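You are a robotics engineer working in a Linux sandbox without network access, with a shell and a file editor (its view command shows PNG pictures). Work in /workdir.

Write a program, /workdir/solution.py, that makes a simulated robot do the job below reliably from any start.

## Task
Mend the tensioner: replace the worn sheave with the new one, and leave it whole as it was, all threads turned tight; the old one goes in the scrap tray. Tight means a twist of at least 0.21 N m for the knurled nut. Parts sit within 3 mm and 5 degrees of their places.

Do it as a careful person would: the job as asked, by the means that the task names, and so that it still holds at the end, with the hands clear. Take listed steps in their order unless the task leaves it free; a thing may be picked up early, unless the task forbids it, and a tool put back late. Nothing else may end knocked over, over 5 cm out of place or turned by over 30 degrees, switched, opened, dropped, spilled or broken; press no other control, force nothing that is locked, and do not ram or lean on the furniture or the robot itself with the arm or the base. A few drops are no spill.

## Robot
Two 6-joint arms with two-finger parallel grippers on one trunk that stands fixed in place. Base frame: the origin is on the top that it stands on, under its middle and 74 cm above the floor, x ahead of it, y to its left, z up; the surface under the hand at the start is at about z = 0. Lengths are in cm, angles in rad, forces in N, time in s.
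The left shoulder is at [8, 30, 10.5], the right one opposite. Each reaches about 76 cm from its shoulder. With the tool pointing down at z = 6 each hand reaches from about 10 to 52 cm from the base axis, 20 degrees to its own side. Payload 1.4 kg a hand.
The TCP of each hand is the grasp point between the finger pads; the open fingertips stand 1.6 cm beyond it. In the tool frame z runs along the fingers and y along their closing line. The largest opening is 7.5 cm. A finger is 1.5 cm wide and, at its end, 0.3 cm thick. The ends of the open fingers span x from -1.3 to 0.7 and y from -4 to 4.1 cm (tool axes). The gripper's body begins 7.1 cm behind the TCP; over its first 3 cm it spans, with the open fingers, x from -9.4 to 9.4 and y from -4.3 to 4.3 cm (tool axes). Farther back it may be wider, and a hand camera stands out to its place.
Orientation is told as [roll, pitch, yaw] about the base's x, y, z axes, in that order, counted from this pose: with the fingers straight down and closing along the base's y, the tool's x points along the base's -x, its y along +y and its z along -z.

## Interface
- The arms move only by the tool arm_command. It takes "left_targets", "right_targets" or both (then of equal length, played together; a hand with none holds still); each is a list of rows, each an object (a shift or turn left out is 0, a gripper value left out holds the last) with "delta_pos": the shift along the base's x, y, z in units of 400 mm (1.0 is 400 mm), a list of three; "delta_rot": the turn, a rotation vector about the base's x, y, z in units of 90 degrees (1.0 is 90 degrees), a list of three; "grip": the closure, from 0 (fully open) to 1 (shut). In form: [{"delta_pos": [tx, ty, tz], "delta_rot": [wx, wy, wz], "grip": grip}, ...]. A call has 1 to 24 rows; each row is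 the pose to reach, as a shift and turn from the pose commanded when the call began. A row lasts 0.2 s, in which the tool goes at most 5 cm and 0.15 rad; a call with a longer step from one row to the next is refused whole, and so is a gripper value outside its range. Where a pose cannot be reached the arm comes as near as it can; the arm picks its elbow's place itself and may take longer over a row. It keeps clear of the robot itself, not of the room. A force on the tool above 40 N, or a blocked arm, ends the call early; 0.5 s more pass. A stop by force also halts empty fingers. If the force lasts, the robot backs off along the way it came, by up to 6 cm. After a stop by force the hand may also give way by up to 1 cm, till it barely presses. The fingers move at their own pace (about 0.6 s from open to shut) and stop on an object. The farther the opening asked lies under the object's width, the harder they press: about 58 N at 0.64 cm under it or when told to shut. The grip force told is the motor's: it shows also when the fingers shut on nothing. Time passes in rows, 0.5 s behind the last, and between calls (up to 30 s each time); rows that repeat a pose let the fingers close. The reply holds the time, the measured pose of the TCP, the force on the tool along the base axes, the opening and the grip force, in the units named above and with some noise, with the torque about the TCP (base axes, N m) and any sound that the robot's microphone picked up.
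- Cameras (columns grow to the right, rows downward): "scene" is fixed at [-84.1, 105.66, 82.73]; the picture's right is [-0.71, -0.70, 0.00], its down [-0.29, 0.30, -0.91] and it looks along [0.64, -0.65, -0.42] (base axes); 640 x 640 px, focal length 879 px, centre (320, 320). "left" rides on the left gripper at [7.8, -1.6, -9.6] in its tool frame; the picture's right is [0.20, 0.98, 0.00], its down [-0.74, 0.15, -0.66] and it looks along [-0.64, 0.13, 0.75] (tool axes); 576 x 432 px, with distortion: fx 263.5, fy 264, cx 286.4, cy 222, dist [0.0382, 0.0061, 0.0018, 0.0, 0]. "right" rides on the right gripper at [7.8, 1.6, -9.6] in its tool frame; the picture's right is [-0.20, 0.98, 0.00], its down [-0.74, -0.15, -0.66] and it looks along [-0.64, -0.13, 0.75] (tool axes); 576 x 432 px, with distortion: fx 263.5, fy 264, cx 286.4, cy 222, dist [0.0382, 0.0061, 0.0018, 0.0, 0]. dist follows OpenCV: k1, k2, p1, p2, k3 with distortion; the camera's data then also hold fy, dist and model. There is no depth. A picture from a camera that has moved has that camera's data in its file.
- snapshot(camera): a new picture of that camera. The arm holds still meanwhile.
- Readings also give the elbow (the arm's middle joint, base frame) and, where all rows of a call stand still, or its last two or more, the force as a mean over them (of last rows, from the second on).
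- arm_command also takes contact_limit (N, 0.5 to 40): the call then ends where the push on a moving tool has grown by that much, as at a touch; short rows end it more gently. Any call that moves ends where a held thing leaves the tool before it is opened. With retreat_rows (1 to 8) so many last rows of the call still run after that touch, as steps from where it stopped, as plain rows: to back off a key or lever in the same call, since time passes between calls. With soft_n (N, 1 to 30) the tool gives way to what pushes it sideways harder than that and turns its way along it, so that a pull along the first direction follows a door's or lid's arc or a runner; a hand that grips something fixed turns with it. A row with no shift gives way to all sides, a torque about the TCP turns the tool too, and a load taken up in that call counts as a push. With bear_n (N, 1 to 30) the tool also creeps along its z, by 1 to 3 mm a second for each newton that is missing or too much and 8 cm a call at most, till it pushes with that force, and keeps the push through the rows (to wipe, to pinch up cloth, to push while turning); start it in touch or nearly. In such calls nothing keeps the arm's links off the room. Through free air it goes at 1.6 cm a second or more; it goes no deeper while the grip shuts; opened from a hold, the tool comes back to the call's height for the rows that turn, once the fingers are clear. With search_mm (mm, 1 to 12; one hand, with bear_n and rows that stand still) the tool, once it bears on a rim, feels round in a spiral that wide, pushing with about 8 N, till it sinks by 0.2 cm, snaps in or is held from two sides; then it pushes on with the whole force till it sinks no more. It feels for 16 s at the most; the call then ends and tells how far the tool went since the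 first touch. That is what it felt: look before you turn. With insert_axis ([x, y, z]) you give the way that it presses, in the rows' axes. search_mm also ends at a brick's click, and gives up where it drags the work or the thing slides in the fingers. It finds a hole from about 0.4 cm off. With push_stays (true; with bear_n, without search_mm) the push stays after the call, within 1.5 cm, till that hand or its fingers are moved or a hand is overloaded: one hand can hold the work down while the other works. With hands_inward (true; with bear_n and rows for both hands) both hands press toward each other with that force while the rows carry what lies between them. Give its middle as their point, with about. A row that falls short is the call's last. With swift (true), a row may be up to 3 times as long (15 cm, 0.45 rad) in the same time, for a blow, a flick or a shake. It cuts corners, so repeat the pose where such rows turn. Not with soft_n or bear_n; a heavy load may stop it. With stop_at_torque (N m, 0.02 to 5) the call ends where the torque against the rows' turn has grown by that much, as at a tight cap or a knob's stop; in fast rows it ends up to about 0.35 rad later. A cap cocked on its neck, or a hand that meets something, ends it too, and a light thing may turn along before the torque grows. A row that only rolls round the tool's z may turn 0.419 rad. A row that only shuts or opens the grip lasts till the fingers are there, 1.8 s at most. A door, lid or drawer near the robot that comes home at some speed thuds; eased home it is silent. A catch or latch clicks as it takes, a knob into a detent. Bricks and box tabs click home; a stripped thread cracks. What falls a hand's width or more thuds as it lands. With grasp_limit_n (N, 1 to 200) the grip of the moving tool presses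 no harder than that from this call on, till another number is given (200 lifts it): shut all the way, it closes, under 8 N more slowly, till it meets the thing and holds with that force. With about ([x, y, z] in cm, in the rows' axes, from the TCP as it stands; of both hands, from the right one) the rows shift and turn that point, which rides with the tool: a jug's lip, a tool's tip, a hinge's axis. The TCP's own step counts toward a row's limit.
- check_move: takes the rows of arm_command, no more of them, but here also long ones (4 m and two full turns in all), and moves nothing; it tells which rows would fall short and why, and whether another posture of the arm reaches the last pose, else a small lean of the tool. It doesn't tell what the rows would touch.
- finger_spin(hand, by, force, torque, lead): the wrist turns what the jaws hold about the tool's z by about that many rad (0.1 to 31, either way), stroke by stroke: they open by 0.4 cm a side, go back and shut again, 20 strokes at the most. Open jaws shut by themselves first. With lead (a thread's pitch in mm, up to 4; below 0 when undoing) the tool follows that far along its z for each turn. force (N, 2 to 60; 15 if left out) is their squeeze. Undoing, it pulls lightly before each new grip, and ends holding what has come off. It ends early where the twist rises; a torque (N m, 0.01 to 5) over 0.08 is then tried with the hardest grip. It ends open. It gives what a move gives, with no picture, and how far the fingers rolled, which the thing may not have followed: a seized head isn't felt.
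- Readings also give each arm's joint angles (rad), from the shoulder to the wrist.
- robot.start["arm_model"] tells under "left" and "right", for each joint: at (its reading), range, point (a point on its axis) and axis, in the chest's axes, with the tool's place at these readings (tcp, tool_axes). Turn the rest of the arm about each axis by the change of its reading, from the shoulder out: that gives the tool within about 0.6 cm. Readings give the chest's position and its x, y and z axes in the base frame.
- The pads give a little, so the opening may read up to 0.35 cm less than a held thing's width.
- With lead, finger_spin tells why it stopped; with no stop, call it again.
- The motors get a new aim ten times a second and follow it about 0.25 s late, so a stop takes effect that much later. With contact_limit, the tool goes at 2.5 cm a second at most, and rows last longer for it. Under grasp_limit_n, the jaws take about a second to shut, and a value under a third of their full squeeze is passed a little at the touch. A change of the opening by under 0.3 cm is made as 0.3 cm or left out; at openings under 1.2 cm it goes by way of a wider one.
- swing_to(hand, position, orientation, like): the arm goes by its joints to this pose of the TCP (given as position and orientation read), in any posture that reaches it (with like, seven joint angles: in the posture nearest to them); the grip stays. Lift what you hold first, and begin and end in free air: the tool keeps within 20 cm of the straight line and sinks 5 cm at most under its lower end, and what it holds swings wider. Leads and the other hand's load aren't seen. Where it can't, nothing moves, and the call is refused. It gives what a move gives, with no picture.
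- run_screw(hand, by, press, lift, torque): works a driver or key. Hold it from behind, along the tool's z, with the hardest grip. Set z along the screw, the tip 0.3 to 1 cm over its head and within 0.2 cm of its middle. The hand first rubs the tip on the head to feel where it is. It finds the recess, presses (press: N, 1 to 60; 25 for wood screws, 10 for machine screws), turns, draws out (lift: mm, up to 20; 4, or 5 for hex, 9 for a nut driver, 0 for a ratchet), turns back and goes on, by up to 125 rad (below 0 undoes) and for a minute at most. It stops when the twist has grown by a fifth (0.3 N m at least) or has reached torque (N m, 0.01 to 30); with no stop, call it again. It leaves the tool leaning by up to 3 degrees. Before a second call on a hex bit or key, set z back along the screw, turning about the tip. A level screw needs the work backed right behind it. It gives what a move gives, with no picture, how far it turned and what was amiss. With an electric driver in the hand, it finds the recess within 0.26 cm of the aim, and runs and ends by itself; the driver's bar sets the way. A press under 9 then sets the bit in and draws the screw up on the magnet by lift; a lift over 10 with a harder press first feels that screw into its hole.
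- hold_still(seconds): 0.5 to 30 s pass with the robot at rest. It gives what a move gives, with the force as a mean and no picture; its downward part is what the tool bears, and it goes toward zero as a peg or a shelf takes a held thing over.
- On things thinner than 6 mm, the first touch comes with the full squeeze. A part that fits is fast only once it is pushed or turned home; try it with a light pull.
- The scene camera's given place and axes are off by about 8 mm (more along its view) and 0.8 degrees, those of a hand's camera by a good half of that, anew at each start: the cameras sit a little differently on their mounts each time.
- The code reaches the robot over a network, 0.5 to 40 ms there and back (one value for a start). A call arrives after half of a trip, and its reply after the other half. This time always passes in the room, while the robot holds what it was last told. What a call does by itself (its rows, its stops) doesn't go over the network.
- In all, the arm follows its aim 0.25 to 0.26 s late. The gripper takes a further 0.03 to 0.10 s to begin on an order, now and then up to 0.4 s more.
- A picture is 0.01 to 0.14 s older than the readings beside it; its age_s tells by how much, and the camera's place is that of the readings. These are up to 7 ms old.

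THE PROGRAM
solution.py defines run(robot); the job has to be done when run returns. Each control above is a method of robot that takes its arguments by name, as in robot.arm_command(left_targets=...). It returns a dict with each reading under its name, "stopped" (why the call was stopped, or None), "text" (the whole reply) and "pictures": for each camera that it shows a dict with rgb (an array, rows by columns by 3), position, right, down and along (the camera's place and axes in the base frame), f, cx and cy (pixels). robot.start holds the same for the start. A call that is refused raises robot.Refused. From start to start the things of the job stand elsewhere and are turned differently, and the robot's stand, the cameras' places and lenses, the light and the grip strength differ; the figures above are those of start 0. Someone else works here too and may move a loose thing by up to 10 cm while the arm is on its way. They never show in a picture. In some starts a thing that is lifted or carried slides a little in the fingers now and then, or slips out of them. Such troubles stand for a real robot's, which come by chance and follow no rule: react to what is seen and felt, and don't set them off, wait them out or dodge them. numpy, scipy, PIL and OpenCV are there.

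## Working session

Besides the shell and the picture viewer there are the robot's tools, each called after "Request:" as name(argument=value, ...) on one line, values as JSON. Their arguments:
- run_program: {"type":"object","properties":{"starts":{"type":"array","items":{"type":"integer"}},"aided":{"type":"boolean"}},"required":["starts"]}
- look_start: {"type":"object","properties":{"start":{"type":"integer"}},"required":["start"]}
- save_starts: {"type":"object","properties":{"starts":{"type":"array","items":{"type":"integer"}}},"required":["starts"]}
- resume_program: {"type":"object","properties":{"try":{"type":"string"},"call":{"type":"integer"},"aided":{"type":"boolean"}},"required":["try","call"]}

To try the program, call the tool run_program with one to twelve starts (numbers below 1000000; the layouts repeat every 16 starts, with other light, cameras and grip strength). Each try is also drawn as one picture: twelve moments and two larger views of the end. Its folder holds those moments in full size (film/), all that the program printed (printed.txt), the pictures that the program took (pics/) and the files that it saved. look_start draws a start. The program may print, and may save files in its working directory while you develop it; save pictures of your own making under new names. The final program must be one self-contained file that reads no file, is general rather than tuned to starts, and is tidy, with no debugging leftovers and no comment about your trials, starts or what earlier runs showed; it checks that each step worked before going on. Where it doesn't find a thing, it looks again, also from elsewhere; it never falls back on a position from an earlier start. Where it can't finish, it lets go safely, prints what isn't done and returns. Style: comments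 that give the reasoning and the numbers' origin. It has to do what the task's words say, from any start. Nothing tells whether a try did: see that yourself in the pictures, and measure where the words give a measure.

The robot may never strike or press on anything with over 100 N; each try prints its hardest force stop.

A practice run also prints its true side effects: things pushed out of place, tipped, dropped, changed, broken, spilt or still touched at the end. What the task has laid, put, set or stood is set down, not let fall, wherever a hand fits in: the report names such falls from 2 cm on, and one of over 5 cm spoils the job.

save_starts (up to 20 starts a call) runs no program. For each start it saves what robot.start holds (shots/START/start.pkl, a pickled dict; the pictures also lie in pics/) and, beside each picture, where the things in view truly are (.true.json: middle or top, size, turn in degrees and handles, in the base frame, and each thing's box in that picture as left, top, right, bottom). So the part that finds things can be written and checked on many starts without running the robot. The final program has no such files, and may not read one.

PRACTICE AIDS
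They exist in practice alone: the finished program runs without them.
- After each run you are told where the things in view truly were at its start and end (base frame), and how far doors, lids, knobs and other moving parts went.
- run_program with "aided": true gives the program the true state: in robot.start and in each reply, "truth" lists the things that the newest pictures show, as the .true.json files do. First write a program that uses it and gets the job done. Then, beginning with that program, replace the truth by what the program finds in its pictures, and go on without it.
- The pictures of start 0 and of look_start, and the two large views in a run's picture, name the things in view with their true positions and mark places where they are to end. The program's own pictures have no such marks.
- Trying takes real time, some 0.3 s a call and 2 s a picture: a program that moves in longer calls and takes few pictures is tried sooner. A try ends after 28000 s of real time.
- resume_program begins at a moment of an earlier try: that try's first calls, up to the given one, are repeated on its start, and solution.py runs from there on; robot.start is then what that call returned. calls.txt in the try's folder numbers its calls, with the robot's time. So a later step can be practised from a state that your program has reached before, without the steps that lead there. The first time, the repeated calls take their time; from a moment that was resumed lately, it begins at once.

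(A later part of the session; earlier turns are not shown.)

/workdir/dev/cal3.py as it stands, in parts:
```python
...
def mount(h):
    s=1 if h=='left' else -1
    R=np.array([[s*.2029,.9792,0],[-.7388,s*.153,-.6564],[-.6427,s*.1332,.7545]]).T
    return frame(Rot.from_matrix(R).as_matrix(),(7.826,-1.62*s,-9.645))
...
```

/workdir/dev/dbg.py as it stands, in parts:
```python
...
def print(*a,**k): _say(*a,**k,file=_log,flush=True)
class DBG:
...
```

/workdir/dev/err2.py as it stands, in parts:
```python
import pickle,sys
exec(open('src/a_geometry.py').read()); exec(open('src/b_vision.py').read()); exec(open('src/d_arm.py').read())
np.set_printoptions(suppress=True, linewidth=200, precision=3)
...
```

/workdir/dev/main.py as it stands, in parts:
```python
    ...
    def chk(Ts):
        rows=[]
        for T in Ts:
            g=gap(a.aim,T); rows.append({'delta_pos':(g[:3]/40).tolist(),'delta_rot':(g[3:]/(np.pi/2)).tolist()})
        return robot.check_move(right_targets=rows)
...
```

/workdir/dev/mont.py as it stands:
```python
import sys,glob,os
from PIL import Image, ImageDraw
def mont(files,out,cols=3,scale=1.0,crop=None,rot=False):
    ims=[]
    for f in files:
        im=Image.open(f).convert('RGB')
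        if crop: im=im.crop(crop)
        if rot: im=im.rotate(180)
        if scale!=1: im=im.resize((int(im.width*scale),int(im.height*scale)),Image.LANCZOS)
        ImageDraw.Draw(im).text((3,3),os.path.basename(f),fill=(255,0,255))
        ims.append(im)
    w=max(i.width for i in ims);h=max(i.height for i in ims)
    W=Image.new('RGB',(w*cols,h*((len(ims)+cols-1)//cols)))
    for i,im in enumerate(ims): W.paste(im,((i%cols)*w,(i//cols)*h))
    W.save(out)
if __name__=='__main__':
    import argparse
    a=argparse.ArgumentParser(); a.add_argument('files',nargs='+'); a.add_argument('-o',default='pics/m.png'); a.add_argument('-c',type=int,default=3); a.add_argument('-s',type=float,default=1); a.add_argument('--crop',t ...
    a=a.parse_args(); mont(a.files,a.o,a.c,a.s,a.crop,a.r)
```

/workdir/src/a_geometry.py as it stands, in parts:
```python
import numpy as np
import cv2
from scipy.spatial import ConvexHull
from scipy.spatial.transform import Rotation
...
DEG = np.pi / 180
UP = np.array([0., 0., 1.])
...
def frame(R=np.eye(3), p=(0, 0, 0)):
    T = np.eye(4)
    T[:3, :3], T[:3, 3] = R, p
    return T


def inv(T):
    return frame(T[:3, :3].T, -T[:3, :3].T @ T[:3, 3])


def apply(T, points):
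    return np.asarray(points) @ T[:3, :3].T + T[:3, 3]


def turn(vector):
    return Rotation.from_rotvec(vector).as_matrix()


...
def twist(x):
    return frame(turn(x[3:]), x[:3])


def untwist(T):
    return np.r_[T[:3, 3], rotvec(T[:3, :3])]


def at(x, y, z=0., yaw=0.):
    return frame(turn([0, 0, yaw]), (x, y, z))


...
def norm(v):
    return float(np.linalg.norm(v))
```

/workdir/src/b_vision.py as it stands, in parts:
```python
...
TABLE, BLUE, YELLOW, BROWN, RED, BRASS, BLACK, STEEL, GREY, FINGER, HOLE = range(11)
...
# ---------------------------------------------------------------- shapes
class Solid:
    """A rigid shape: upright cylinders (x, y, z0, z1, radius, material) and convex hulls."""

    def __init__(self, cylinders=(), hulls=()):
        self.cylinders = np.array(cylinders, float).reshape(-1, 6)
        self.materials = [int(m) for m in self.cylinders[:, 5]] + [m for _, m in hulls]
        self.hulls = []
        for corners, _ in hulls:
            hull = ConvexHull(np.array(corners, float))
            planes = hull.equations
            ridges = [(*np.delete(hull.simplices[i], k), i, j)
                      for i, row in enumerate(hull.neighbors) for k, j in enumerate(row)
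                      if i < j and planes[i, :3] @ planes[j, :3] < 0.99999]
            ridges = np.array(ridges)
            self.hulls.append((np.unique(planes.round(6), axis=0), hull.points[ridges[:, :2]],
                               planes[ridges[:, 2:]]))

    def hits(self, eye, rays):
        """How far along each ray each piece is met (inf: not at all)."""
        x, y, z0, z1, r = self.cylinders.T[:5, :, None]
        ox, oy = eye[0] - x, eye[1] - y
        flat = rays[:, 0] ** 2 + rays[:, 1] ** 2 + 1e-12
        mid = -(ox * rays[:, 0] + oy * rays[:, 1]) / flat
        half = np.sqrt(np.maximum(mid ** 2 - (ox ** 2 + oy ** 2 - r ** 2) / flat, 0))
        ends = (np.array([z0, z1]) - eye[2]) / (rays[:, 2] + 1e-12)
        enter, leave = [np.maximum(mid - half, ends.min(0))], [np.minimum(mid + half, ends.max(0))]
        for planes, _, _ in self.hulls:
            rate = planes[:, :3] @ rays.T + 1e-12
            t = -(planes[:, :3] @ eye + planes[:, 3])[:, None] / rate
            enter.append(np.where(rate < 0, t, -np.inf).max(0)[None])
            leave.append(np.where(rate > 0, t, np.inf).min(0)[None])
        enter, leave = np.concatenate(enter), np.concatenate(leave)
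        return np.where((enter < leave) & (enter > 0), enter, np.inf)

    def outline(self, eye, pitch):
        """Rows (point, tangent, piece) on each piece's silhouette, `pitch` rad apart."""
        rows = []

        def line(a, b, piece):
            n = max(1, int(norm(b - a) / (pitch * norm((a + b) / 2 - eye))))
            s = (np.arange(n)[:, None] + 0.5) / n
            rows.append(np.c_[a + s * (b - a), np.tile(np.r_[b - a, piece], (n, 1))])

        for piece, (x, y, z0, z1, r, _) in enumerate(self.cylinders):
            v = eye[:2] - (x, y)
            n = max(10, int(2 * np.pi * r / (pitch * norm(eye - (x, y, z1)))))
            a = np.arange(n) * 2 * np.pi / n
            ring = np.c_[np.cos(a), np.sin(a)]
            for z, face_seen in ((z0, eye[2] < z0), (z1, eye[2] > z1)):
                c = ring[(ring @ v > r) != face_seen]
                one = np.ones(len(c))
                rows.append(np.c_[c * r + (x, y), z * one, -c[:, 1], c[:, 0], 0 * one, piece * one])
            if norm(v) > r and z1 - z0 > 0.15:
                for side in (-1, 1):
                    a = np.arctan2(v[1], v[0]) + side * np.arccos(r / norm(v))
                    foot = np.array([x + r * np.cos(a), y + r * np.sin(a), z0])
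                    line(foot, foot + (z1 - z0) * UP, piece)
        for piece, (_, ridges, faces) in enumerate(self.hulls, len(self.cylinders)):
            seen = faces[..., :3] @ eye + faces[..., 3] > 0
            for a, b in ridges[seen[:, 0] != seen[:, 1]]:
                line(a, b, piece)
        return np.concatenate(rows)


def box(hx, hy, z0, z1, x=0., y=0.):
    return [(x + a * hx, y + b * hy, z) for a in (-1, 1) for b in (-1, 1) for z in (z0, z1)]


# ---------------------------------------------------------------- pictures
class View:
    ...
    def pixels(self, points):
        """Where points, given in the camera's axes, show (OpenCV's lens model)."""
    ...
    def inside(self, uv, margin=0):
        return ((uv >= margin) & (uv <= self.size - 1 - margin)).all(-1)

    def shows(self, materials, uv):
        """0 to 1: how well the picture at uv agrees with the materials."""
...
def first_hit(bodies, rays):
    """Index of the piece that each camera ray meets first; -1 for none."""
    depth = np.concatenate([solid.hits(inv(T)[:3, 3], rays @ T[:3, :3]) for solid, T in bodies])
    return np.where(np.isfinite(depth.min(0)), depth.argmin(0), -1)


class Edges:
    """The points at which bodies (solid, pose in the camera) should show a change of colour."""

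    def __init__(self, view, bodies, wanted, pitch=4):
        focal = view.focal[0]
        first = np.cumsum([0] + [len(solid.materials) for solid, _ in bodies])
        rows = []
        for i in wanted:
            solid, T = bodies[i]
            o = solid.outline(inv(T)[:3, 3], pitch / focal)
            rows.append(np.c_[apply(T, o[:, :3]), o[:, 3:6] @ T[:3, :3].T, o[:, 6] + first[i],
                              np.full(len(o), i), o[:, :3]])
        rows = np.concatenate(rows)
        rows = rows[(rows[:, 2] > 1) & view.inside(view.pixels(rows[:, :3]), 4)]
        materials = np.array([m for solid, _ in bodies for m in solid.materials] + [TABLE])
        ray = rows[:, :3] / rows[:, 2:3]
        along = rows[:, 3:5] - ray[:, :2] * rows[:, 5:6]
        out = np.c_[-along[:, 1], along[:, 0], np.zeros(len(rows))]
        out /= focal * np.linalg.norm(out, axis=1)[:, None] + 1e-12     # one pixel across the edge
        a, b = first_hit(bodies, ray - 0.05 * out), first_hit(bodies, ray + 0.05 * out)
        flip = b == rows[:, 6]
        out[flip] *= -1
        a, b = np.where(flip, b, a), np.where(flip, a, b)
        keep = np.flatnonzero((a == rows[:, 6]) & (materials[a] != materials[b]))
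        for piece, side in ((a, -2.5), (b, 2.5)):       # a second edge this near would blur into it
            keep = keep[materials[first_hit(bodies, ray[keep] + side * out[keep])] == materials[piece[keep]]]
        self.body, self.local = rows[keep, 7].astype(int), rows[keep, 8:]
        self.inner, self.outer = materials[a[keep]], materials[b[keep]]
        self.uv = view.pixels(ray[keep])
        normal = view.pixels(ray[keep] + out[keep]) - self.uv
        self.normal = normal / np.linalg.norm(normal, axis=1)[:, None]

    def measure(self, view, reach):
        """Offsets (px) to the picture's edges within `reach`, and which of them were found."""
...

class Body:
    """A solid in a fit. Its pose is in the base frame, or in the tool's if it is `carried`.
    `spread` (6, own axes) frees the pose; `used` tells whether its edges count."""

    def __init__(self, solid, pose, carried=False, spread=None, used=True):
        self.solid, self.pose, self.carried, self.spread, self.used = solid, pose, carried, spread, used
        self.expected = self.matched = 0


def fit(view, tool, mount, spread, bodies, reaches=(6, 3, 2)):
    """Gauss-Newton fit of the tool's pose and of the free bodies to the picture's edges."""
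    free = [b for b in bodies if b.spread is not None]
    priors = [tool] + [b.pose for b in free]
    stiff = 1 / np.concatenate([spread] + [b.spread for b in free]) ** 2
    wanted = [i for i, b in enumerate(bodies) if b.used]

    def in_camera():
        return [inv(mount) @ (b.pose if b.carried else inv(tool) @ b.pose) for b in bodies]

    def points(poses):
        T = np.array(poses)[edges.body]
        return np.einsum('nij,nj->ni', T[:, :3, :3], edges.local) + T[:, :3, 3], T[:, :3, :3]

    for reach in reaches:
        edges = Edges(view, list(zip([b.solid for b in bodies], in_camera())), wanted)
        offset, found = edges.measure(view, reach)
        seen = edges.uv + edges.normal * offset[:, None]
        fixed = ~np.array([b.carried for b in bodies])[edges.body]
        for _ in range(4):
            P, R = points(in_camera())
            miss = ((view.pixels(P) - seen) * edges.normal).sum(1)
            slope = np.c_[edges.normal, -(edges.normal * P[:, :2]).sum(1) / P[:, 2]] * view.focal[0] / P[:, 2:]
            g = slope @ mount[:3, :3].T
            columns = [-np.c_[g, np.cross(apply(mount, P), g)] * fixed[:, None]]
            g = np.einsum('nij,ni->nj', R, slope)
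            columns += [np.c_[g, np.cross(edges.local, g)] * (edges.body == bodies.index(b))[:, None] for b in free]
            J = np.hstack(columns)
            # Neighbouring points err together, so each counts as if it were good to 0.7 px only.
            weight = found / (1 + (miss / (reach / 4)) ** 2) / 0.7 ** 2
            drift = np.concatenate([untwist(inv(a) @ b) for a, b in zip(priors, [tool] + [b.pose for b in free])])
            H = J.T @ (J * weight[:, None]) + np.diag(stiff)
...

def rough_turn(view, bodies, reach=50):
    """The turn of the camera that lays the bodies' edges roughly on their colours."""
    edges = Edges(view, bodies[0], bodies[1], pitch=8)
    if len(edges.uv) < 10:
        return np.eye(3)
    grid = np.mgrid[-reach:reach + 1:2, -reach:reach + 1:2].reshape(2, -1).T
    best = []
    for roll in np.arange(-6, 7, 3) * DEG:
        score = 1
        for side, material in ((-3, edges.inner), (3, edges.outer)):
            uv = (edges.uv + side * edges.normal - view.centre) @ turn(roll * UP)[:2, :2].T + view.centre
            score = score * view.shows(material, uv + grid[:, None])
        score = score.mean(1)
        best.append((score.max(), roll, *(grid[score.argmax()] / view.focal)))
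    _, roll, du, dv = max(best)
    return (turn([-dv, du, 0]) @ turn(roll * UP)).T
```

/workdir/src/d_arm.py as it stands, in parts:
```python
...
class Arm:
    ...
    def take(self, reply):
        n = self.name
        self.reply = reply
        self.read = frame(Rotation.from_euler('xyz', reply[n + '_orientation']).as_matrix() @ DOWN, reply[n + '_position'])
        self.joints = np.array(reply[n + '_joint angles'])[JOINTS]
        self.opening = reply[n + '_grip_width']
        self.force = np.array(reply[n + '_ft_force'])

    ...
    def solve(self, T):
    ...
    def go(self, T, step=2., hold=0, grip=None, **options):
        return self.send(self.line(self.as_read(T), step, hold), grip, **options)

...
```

```bash
cd /workdir; python - <<'EOF'
import pickle,glob,re,collections,numpy as np
o=pickle.load(open(sorted(glob.glob('/workdir/runs/*/chk.pkl'))[-1],'rb'))
tab=collections.defaultdict(list)
for Ts,t,k in o:
    m=re.search(r'short: row ([\d, ]+) \(row \d+: (.*?);',t)
    if m:
        rows=[int(v) for v in m.group(1).split(',')]; T=Ts[rows[0]-1]
        v=np.linalg.norm(T[:2,3]-[6,-30]) if k[0]=='base' else T[0,3]
        s=f"{v:3.0f}{'B' if 'body' in m.group(2) else 'j'+m.group(2)[6]}{'' if rows[-1]==23 else '*'}"
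    else: s=' ok '
    tab[k[:4]].append(f'{k[4]:>3}:{s:7}')
for k,v in tab.items(): print(k,' '.join(v))
EOF
python - <<'EOF'
import pickle
s=pickle.load(open('/workdir/shots/0/start.pkl','rb')); print(s['arm_model']['right']); print([k for k in s.keys()])
EOF
python dev/mont.py runs/020_start0/film/* -o pics/m.png -c 4 -s 1.2 --crop 60 150 460 450 2>&1 | tail -1; ls runs/020_start0/film | head -20
```

```text
('base', 0, 1.6, 0)   0: 16B     45: 12B     90: 12B    -90: 12B   
('base', 0, 1.6, 8)   0: 17B     45: 12B     90: 12B    -90: 12B   
('base', 0, 1.6, 16)   0: 19B     45: 11B     90: 12B    -90: 12B   
('base', 0, 3, 0)   0: 15B     45: 11B     90: 12B    -90: 12B   
('base', 0, 3, 8)   0: 17B     45: 12B     90: 12B    -90: 13B   
('base', 0, 3, 16)   0: 19B     45: 12B     90: 12B    -90: 13B   
('base', 0, 8, 0)   0: 12B     45:  9B     90: 11B    -90: 11B   
('base', 0, 8, 8)   0: 14B     45: 10B     90: 11B    -90: 11B   
('base', 0, 8, 16)   0: 16B     45: 10B     90: 11B    -90: 11B   
('base', 0, 16, 0)   0: 11j4    45: 12j4    90: 15j4   -90: 15j4  
('base', 0, 16, 8)   0:  9j4    45: 10j4    90: 16j4   -90: 16j4  
('base', 0, 16, 16)   0:  7j4    45:  9j4    90: 17j4   -90: 17j4  
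('base', 45, 1.6, 0)   0: 16B     45: 13B     90: 14B    -90: 12B   
('base', 45, 1.6, 8)   0: 17B     45: 13B     90: 14B    -90: 12B   
('base', 45, 1.6, 16)   0: 19B     45: 14B     90: 14B    -90: 13B   
('base', 45, 3, 0)   0: 15B     45: 12B     90: 14B    -90: 12B   
('base', 45, 3, 8)   0: 17B     45: 13B     90: 13B    -90: 13B   
('base', 45, 3, 16)   0: 19B     45: 13B     90: 13B    -90: 13B   
('base', 45, 8, 0)   0: 12B     45:  9B     90: 11B    -90: 11B   
('base', 45, 8, 8)   0: 14B     45: 10B     90: 11B    -90: 11B   
('base', 45, 8, 16)   0: 16B     45: 10B     90: 11B    -90: 11B   
('base', 45, 16, 0)   0: 11j4    45: 12j4    90: 15j4   -90: 15j4  
('base', 45, 16, 8)   0:  8j4    45: 10j4    90: 16j4   -90: 16j4  
('base', 45, 16, 16)   0:  7j4    45:  9j4    90: 18j4   -90: 17j4  
('mast', -8, 1.6, 8)   0:  8B     45:  8B    -45:  6B     90: 10B    -90:  5B   
('mast', 0, 1.6, 8)   0: 10B     45: 11B    -45:  8B     90: 11B    -90: 10B   
('mast', 8, 1.6, 8)   0:  4B     45:  6B    -45: 10B     90: 10B    -90:  5B   
('mast', -8, 8, 8)   0:  6B     45: ok     -45: ok      90:  7B    -90: ok    
('mast', 0, 8, 8)   0:  7B     45:  8B    -45:  5B     90:  8B    -90:  8B   
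('mast', 8, 8, 8)   0: ok      45: ok     -45:  8B     90:  6B    -90: ok    
('mast', -8, 16, 8)   0:  4B     45: ok     -45: ok      90: ok     -90: ok    
('mast', 0, 16, 8)   0:  4B     45:  6B    -45: ok      90:  5B    -90:  6B   
('mast', 8, 16, 8)   0: 26j4*   45: 26j4*  -45: 26j4    90: 26j4   -90: 26j4  
{'at': [0.00698, 0.46269, 0.0, 1.27618, 1.44164, 1.56573, 0.01553], 'range': [[-2.58309, 3.01942], [-1.53589, 2.05949], [0.0, 0.0], [0.03491, 3.05433], [-1.53589, 1.53589], [0.03491, 3.10669], [-2.05949, 2.05949]], 'point': [[6.0, -30.0, -4.09], [8.0, -29.98, 0.0], [8.0, -29.98, 0.0], [19.78, -29.9, 23.63], [44.94, -29.72, 25.45], [48.6, -29.7, 17.9], [44.52, -29.71, 14.53]], 'axis': [[0.0, 0.0, 1.0], [-0.0071, 1.0, 0.0], [0.0, 0.0, 0.0], [-0.0071, 1.0, 0.0], [-0.0071, 1.0, 0.0], [-0.9992, -0.007, 0.0387], [-0.0388, 0.0048, -0.9992]], 'slides': [False, False, False, False, False, False, False], 'tcp': [39.61, -29.61, 1.61], 'tool_axes': [[-0.9992, 0.0085, 0.0388], [0.0087, 1.0, 0.0045], [-0.0388, 0.0048, -0.9992]]}
['stopped', 'text', 't', 'left_position', 'left_orientation', 'left_ft_force', 'left_ft_torque', 'left_grip_width', 'left_finger_force', 'left_joint angles', 'left_elbow', 'right_position', 'right_orientation', 'right_ft_force', 'right_ft_torque', 'right_grip_width', 'right_finger_force', 'right_joint angles', 'right_elbow', 'chest position', 'chest axes', 'pictures', 'arm_model']
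00_434s.png
01_458s.png
02_482s.png
03_482s.png
04_509s.png
05_537s.png
06_566s.png
07_597s.png
08_633s.png
09_633s.png
10_667s.png
11_692s.png
```

```bash
cd /workdir; python -c "
from PIL import Image; print(Image.open('runs/020_start0/film/04_509s.png').size)"; python dev/mont.py runs/020_start0/film/{04,05,06,07,10,11}* -o pics/m.png -c 3 -s 2 --crop 120 170 400 420
```

```text
(640, 400)
```

View /workdir/pics/m.png

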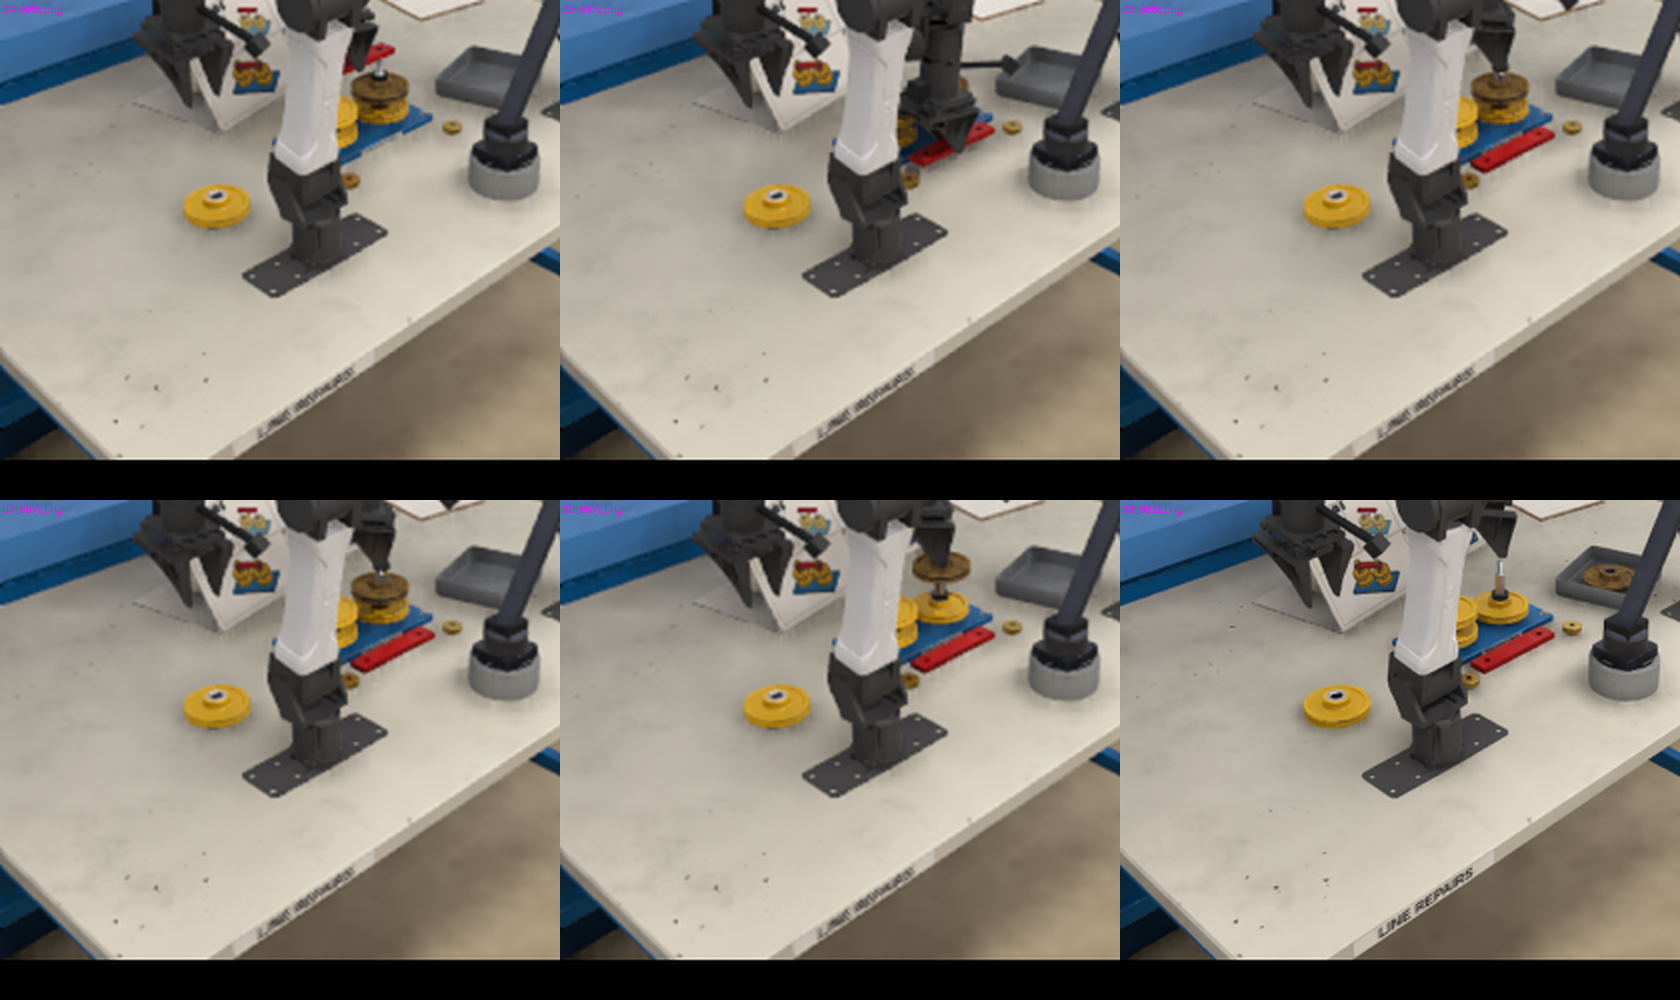

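```bash
cd /workdir; cp -r src dev/src_old; python - <<'EOF'
s=open('src/b_vision.py').read()
a=s.index('class Solid:'); b=s.index('def box(')
s=s[:a]+'''class Solid:
    """A rigid shape, made of upright cylinders (x, y, z0, z1, radius, bore radius, material)
    and convex hulls (corners, material)."""

    def __init__(self, cylinders=(), hulls=()):
        self.cylinders = np.array(cylinders, float).reshape(-1, 7)
        self.materials = [int(m) for m in self.cylinders[:, 6]] + [m for _, m in hulls]
        self.hulls = []
        for corners, _ in hulls:
            hull = ConvexHull(np.array(corners, float))
            planes = hull.equations
            ridges = np.array([(*np.delete(hull.simplices[i], k), i, j)
                               for i, row in enumerate(hull.neighbors) for k, j in enumerate(row)
                               if i < j and planes[i, :3] @ planes[j, :3] < 0.99999])
            self.hulls.append((np.unique(planes.round(6), axis=0), hull.points[ridges[:, :2]],
                               planes[ridges[:, 2:]]))

    def distance(self, points):
        """How far each point lies outside, at least; bores count as filled."""
        x, y, z0, z1, r = self.cylinders.T[:5, :, None]
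        px, py, pz = points.T
        pieces = [np.maximum(np.hypot(px - x, py - y) - r, np.maximum(z0 - pz, pz - z1))]
        pieces += [(planes[:, :3] @ points.T + planes[:, 3:]).max(0)[None] for planes, _, _ in self.hulls]
        return np.concatenate(pieces).min(0)

    def hits(self, eye, rays):
        """How far along each ray each piece is met (inf: not at all)."""
        x, y, z0, z1, r, bore = self.cylinders.T[:6, :, None]
        ox, oy = eye[0] - x, eye[1] - y
        flat = rays[:, 0] ** 2 + rays[:, 1] ** 2 + 1e-12
        mid = -(ox * rays[:, 0] + oy * rays[:, 1]) / flat
        half, hollow = np.sqrt(np.maximum(mid ** 2 - (ox ** 2 + oy ** 2 - np.array([r, bore]) ** 2) / flat, 0))
        ends = (np.array([z0, z1]) - eye[2]) / (rays[:, 2] + 1e-12)
        enter = np.maximum(mid - half, ends.min(0))
        enter = [np.where(abs(enter - mid) < hollow, mid + hollow, enter)]
        leave = [np.minimum(mid + half, ends.max(0))]
        for planes, _, _ in self.hulls:
            rate = planes[:, :3] @ rays.T + 1e-12
            t = -(planes[:, :3] @ eye + planes[:, 3])[:, None] / rate
            enter.append(np.where(rate < 0, t, -np.inf).max(0)[None])
            leave.append(np.where(rate > 0, t, np.inf).min(0)[None])
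        enter, leave = np.concatenate(enter), np.concatenate(leave)
        return np.where((enter < leave) & (enter > 0), enter, np.inf)

    def outline(self, eye, pitch):
        """Rows (point, tangent, piece) on each piece's silhouette, `pitch` rad apart."""
        rows = []

        def line(a, b, piece):
            n = max(1, int(norm(b - a) / (pitch * norm((a + b) / 2 - eye))))
            s = (np.arange(n)[:, None] + 0.5) / n
            rows.append(np.c_[a + s * (b - a), np.tile(np.r_[b - a, piece], (n, 1))])

        for piece, (x, y, z0, z1, r, bore, _) in enumerate(self.cylinders):
            v = eye[:2] - (x, y)
            n = max(10, int(2 * np.pi * r / (pitch * norm(eye - (x, y, z1)))))
            a = np.arange(n) * 2 * np.pi / n
            ring = np.c_[np.cos(a), np.sin(a)]
            for z, face_seen in ((z0, eye[2] < z0), (z1, eye[2] > z1)):
                for radius, c in ((r, ring[(ring @ v > r) != face_seen]),
                                  (bore, ring[((ring @ v > bore) == face_seen) & (bore > 0)])):
                    one = np.ones(len(c))
                    rows.append(np.c_[c * radius + (x, y), z * one, -c[:, 1], c[:, 0], 0 * one, piece * one])
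            if norm(v) > r and z1 - z0 > 0.15:
                for side in (-1, 1):
                    a = np.arctan2(v[1], v[0]) + side * np.arccos(r / norm(v))
                    foot = np.array([x + r * np.cos(a), y + r * np.sin(a), z0])
                    line(foot, foot + (z1 - z0) * UP, piece)
        for piece, (_, ridges, faces) in enumerate(self.hulls, len(self.cylinders)):
            seen = faces[..., :3] @ eye + faces[..., 3] > 0
            for a, b in ridges[seen[:, 0] != seen[:, 1]]:
                line(a, b, piece)
        return np.concatenate(rows)


'''+s[b:]
a=s.index('class Body:'); b=s.index('def rough_turn')
s=s[:a]+'''class Body:
    """A solid in a fit. Its pose is in the base frame, or in the tool's if it is `carried`.
    `spread` (6, own axes) frees the pose; one that is not `used` only hides others."""

    def __init__(self, solid, pose, carried=False, spread=None, used=True):
        self.solid, self.pose, self.carried, self.spread, self.used = solid, pose, carried, spread, used
        self.expected = self.matched = 0

    def in_camera(self, tool, mount):
        return self.solid, inv(mount) @ (self.pose if self.carried else inv(tool) @ self.pose)


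def share(bodies):
    """The share of these bodies' edges that a fit found; a few edges alone prove little."""
    return sum(b.matched for b in bodies) / (sum(b.expected for b in bodies) + 5)


def fit(view, tool, doubt, mount, bodies, reaches, start=None):
    """Gauss-Newton fit of the tool's pose (covariance `doubt`, base axes) and of the free bodies to
    the picture's edges, sought within fewer pixels each round. Gives the pose and its covariance."""
    free = [b for b in bodies if b.spread is not None]
    priors = [tool] + [b.pose for b in free]
    axes = np.kron(np.eye(2), tool[:3, :3])
    stiff = block_diag(np.linalg.inv(axes.T @ doubt @ axes), *[np.diag(1 / b.spread ** 2) for b in free])
    wanted = [i for i, b in enumerate(bodies) if b.used]
    tool = tool if start is None else start
    for reach in reaches:
        edges = Edges(view, [b.in_camera(tool, mount) for b in bodies], wanted)
        offset, found = edges.measure(view, reach)
        seen = edges.uv + edges.normal * offset[:, None]
        fixed = ~np.array([b.carried for b in bodies])[edges.body]
        for _ in range(4):
            T = np.array([b.in_camera(tool, mount)[1] for b in bodies])[edges.body]
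            P = np.einsum('nij,nj->ni', T[:, :3, :3], edges.local) + T[:, :3, 3]
            miss = ((view.pixels(P) - seen) * edges.normal).sum(1)
            slope = np.c_[edges.normal, -(edges.normal * P[:, :2]).sum(1) / P[:, 2]] * view.focal[0] / P[:, 2:]
            g = slope @ mount[:3, :3].T
            columns = [-np.c_[g, np.cross(apply(mount, P), g)] * fixed[:, None]]
            g = np.einsum('nij,ni->nj', T[:, :3, :3], slope)
            columns += [np.c_[g, np.cross(edges.local, g)] * (edges.body == bodies.index(b))[:, None] for b in free]
            J = np.hstack(columns)
            # Neighbouring points err together, so each counts as if it were good to 1 px only.
            weight = found / (1 + (miss / (reach / 4)) ** 2)
            drift = np.concatenate([untwist(inv(a) @ b) for a, b in zip(priors, [tool] + [b.pose for b in free])])
            H = J.T @ (J * weight[:, None]) + stiff
            x = -np.linalg.solve(H, J.T @ (weight * miss) + stiff @ drift).reshape(-1, 6)
            tool = tool @ twist(x[0])
            for b, step in zip(free, x[1:]):
                b.pose = b.pose @ twist(step)
    for i, b in enumerate(bodies):
        own = edges.body == i
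        b.expected, b.matched = own.sum(), (own & found & (abs(miss) < 1.2)).sum()
    DBG.fit(view, edges, -miss, found, seen)
    return tool, axes @ np.linalg.inv(H)[:6, :6] @ axes.T


def rough_turn(view, edges, reach=50):
    """The turn of the camera that lays the edges roughly between their colours."""
    if len(edges.uv) < 10:
        return np.eye(3)
    grid = np.mgrid[-reach:reach + 1:2, -reach:reach + 1:2].reshape(2, -1).T
    best = []
    for roll in np.arange(-6, 7, 3) * DEG:
        score = 1
        for side, material in ((-3, edges.inner), (3, edges.outer)):
            uv = (edges.uv + side * edges.normal - view.centre) @ turn(roll * UP)[:2, :2].T + view.centre
            score = score * view.shows(material, uv + grid[:, None])
        score = score.mean(1)
        best.append((score.max(), roll, *(grid[score.argmax()] / view.focal)))
    _, roll, du, dv = max(best)
    return (turn([-dv, du, 0]) @ turn(roll * UP)).T


# ---------------------------------------------------------------- searching a picture
CELL = 0.5
GROUND = np.moveaxis(np.mgrid[0:56:CELL, -56:56:CELL], 0, -1)     # all that the hands can reach


def level(view, camera, known, z):
    """The cells of GROUND at height z: their pixels, and the material of the known body that
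    their rays meet (TABLE for none)."""
    rays = apply(inv(camera), np.dstack([GROUND, np.full(GROUND.shape[:2], z)]))
    uv = view.pixels(rays)
    shown = view.inside(uv) & (rays[..., 2] > 1) & (np.hypot(rays[..., 0], rays[..., 1]) < 1.5 * rays[..., 2])
    uv[~shown] = -1
    expected = np.full(shown.shape, TABLE)
    expected[shown] = materials_of(known)[first_hit(known, rays[shown])]
    return uv, expected


def sightings(view, camera, known, kind, z):
    """Likely poses, best first, of a thing of this kind lying on a level at height z: patches of its
    colour and size, ringed by another colour, that no known body accounts for."""
    uv, expected = level(view, camera, known, z + 0.6 * kind.height)
    evidence = view.shows(kind.paint, uv) * (1 - view.shows(expected, uv)) * (expected != kind.paint)
    n = int((kind.radius + 2.5) / CELL)
    cells = np.mgrid[-n:n + 1, -n:n + 1].reshape(2, -1).T * CELL
    yaws = [0] if kind.round else np.arange(-90, 90, 6) * DEG
    scores = []
    for yaw in yaws:
        outside = kind.margin(cells @ turn(yaw * UP)[:2, :2]).reshape(2 * n + 1, -1)
        core, ring = outside < 0, (outside > 0.6) & (outside < 1.8)
        scores.append(cv2.filter2D(evidence, -1, core / core.sum() - ring / ring.sum(), borderType=cv2.BORDER_CONSTANT))
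    score, yaw = np.max(scores, 0), np.take(yaws, np.argmax(scores, 0))
    for _ in range(3):
        best = np.unravel_index(score.argmax(), score.shape)
        if score[best] < 0.15:
            return
        yield at(*GROUND[best], z, yaw[best])
        score[np.linalg.norm(GROUND - GROUND[best], axis=-1) < 3] = 0


'''
s=s.replace('''class Edges:''','''def materials_of(bodies):
    """The material of each piece, and last that of the background."""
    return np.array([m for solid, _ in bodies for m in solid.materials] + [TABLE])


class Edges:''')
s=s.replace("materials = np.array([m for solid, _ in bodies for m in solid.materials] + [TABLE])\n        ray =","materials = materials_of(bodies)\n        ray =")
s=s.replace("        rows = []\n        for i in wanted:","        rows = [np.zeros((0, 11))]\n        for i in wanted:")
open('src/b_vision.py','w').write(s)
s=open('src/a_geometry.py').read()
s=s.replace("from scipy.spatial import ConvexHull","from scipy.linalg import block_diag\nfrom scipy.spatial import ConvexHull")
open('src/a_geometry.py','w').write(s)
EOF
cat > src/c_shapes.py <<'EOF'
# ---------------------------------------------------------------- the parts' drawings
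# All sizes were measured on the parts with the hand cameras. A part's origin is the middle of its
# underside, and the fingers close along its y.
POST_Y = 5.5
STACK_Z = (1.83, 4.22, 5.16, 7.53)      # seats of sheave, spacer, sheave, spacer on each post
BAR_Z, NUT_Z = 8.47, 9.46
SHOULDER_Z, STUD_TOP = 8.5, 10.57       # where a post's shaft ends, and where its thread does
TRAY_FLOOR = 0.4


def box(hx, hy, z0, z1, x=0., y=0.):
    return [(x + a * hx, y + b * hy, z) for a in (-1, 1) for b in (-1, 1) for z in (z0, z1)]


class Kind:
    """What things of one kind share. `half` is the footprint: (radius,) or (half length, half width).
    The fingers take it where it is `width` wide, with their tips at height `tips` and the middle of
    the touch at height `pads`. On its way onto a post it first has to find the step at `mouth`."""

    def __init__(self, solid, paint, half, height, width=0., tips=0., pads=0., mouth=0.):
        self.solid, self.paint, self.half, self.height = solid, paint, np.array(half), height
        self.width, self.tips, self.pads, self.mouth = width, tips, pads, mouth
        self.round, self.radius = len(half) == 1, norm(half)
        self.opening = width + 1.6      # leaves 0.8 a side, over twice the arm's lag
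        grid = np.mgrid[-10:10.1:0.5, -10:10.1:0.5].reshape(2, -1).T
        rim = grid[abs(self.margin(grid) + 0.2) < 0.3]
        self.skin = np.array([(x, y, z) for x, y in rim[::2] for z in (0, height)])

    def margin(self, xy):
        """How far points lie outside the footprint."""
        return np.hypot(*xy.T) - self.radius if self.round else (abs(xy) - self.half).max(1)


def sheave_kind(paint):
    # The rim is wider than the fingers open, so a sheave is taken by its hub.
    solid = Solid([(0, 0, .04, .25, 4.5, 0, paint), (0, 0, 1.03, 1.22, 4.5, 0, paint), (0, 0, 0, 1.23, 3.9, 0, paint),
                   (0, 0, .01, 2.36, 1.78, 0, paint), (0, 0, 2.36, 2.362, 1.2, 0, STEEL)])
    return Kind(solid, paint, (4.5,), 2.36, 3.6, 1.5, 1.9, SHOULDER_Z)


def tray_kind():
    walls = [box(.15, 5.75, 3, 3.2, x=s * 7.35) + box(.15, 5.25, 0, .4, x=s * 6.6) for s in (-1, 1)]
    walls += [box(6.5, .15, 3, 3.2, y=s * 6.6) + box(6, .15, 0, .4, y=s * 5.85) for s in (-1, 1)]
    return Kind(Solid([], [(corners, GREY) for corners in walls + [box(6.6, 5.85, 0, TRAY_FLOOR)]]), GREY, (7.3, 6.55), 3.2)


SHEAVE, WORN, TRAY = sheave_kind(YELLOW), sheave_kind(BROWN), tray_kind()
SPACER = Kind(Solid([(0, 0, 0, .92, 1.34, .85, BLACK)]), BLACK, (1.34,), .92, 2.7, .22, .55, SHOULDER_Z)
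NUT = Kind(Solid([(0, 0, 0, .53, .8, 0, BRASS), (0, 0, .53, 1.38, 1.46, 0, BRASS), (0, 0, 1.38, 1.382, .42, 0, HOLE)]),
           BRASS, (1.46,), 1.38, 2.85, .42, .95, STUD_TOP)
BAR = Kind(Solid([], [(box(7.49, 1.49, 0, .97), RED)]), RED, (7.49, 1.49), .97, 3., .2, .55, STUD_TOP)
PLATE = Kind(Solid(
    [(a * 4.9, b * 10.4, 1.2, top, r, 0, STEEL) for a in (-1, 1) for b in (-1, 1) for top, r in ((1.3, .65), (1.58, .46))]
    + [(0, b * POST_Y, 1.2, top, r, 0, STEEL) for b in (-1, 1) for top, r in ((SHOULDER_Z - .1, .75), (STUD_TOP, .4))],
    [(box(5.98, 11.48, .15, 1.) + box(5.78, 11.28, 0, 1.2), BLUE)]), BLUE, (6, 11.5), 1.2)

# The mast, the arms' feet and their mounting plates, as far out as the robot itself refuses to go.
ROBOT = Solid([(0, 0, 0, 60, 5.5, 0, GREY)] + [(6, y, 0, 14, 6.2, 0, GREY) for y in (-30, 30)],
              [(box(4, 10.5, 0, .5, 6, y), GREY) for y in (-30, 30)])

# Cuts through a finger, from the tip up: near x, far x, z, then its outer and inner face at the near
# and at the far edge (from the pad's plane).
FINGER_CUTS = [(.62, -.59, 1.49, .27, 0, .27, 0), (.63, -2.89, -1.2, .74, .06, .36, .06),
               (.64, -4.1, -2.5, 1.27, .37, .67, .17), (.65, -5.8, -4.88, 2.25, .45, 1., .05),
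               (.65, -6., -5.6, 2.45, .6, 2., .6)]
TIP = 1.5


def finger_cuts(opening, side):
    return [[(x, side * (opening / 2 + t), z) for x, t in ((near, a), (near, b), (far, c), (far, d))]
            for near, far, z, a, b, c, d in FINGER_CUTS]


@lru_cache(64)
def hand_solids(opening):
    """The fingers' ends, whose outline is sharp, and the rest of the gripper, in the tool's frame."""
    sides = [finger_cuts(opening, side) for side in (-1, 1)]
    return (Solid([], [(cuts[i] + cuts[i + 1], FINGER) for cuts in sides for i in (0, 1)]),
            Solid([], [(sum(cuts[2:], []), FINGER) for cuts in sides] + [(box(3.2, 7.2, -9, -5.6, x=-2.6), FINGER)]))


def hand_skin(opening):
    """Points on the fingers and on the gripper's body (its stated size), in the tool's frame."""
    body = [(x, y, -7.1) for x in np.linspace(-9.4, 9.4, 9) for y in np.linspace(-4.3, 4.3, 5)]
    return np.array([p for side in (-1, 1) for cut in finger_cuts(opening, side) for p in cut] + body)


EOF
python - <<'EOF'
s=open('/workdir/src/b_vision.py').read()
a=s.index('def box('); b=s.index('# ---------------------------------------------------------------- pictures')
s=s[:a]+s[b:]
open('/workdir/src/b_vision.py','w').write(s)
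s=open('/workdir/src/a_geometry.py').read()
s=s.replace("import numpy as np\nimport cv2\n","from functools import lru_cache\nfrom itertools import product\n\nimport cv2\nimport numpy as np\n")
open('/workdir/src/a_geometry.py','w').write(s)
import json
print([t for t in json.load(open('/workdir/shots/0/pics/000_scene.true.json')) if 'scrap' in t['name']] if 0 else open('/workdir/shots/0/pics/000_scene.true.json').read()[-1300:])
EOF
```

```text
9], "yaw": -90.0, "tilt": 0, "foot_top_z": [7.5, 8.4], "box": [300, 332, 311, 338]}, {"name": "tie bar", "centre": [25.5, 5.0, 9.0], "size": [15.0, 3.0, 1.0], "yaw": -90.0, "tilt": 0, "foot_top_z": [8.5, 9.5], "box": [248, 323, 317, 355]}, {"name": "knurled nut", "centre": [25.5, 10.5, 10.2], "size": [3.0, 3.0, 1.4], "yaw": -90.0, "tilt": 0, "foot_top_z": [9.5, 10.9], "box": [253, 334, 269, 346]}, {"name": "knurled nut", "centre": [25.5, -0.5, 10.2], "size": [3.0, 3.0, 1.4], "yaw": -90.0, "tilt": 0, "foot_top_z": [9.5, 10.9], "box": [296, 316, 312, 327]}, {"name": "worn sheave", "centre": [25.5, -0.5, 6.3], "size": [9.0, 9.0, 2.4], "yaw": -90.0, "tilt": 0, "foot_top_z": [5.1, 7.5], "box": [281, 330, 327, 356]}, {"name": "scrap", "top": [21.2, -21.8, 0.4], "size": [14.4, 12.9], "yaw": -73.0}, {"name": "scrap tray", "centre": [21.2, -21.8, 1.6], "size": [15.0, 13.5, 3.2], "yaw": -73.0, "tilt": 0, "foot_top_z": [0.0, 3.2], "box": [348, 308, 433, 360]}, {"name": "repair clipboard", "centre": [58.0, -43.0, 0.6], "size": [16.0, 23.0, 1.2], "yaw": -99.0, "tilt": 0, "foot_top_z": [0.0, 1.2], "box": [282, 248, 388, 289]}, {"name": "tensioner leaflet", "centre": [53.3, 1.0, 13.3], "size": [42.0, 19.3, 26.5], "yaw": -78.0, "tilt": 0, "foot_top_z": [0.0, 26.5], "box": [113, 181, 300, 380]}]}
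```

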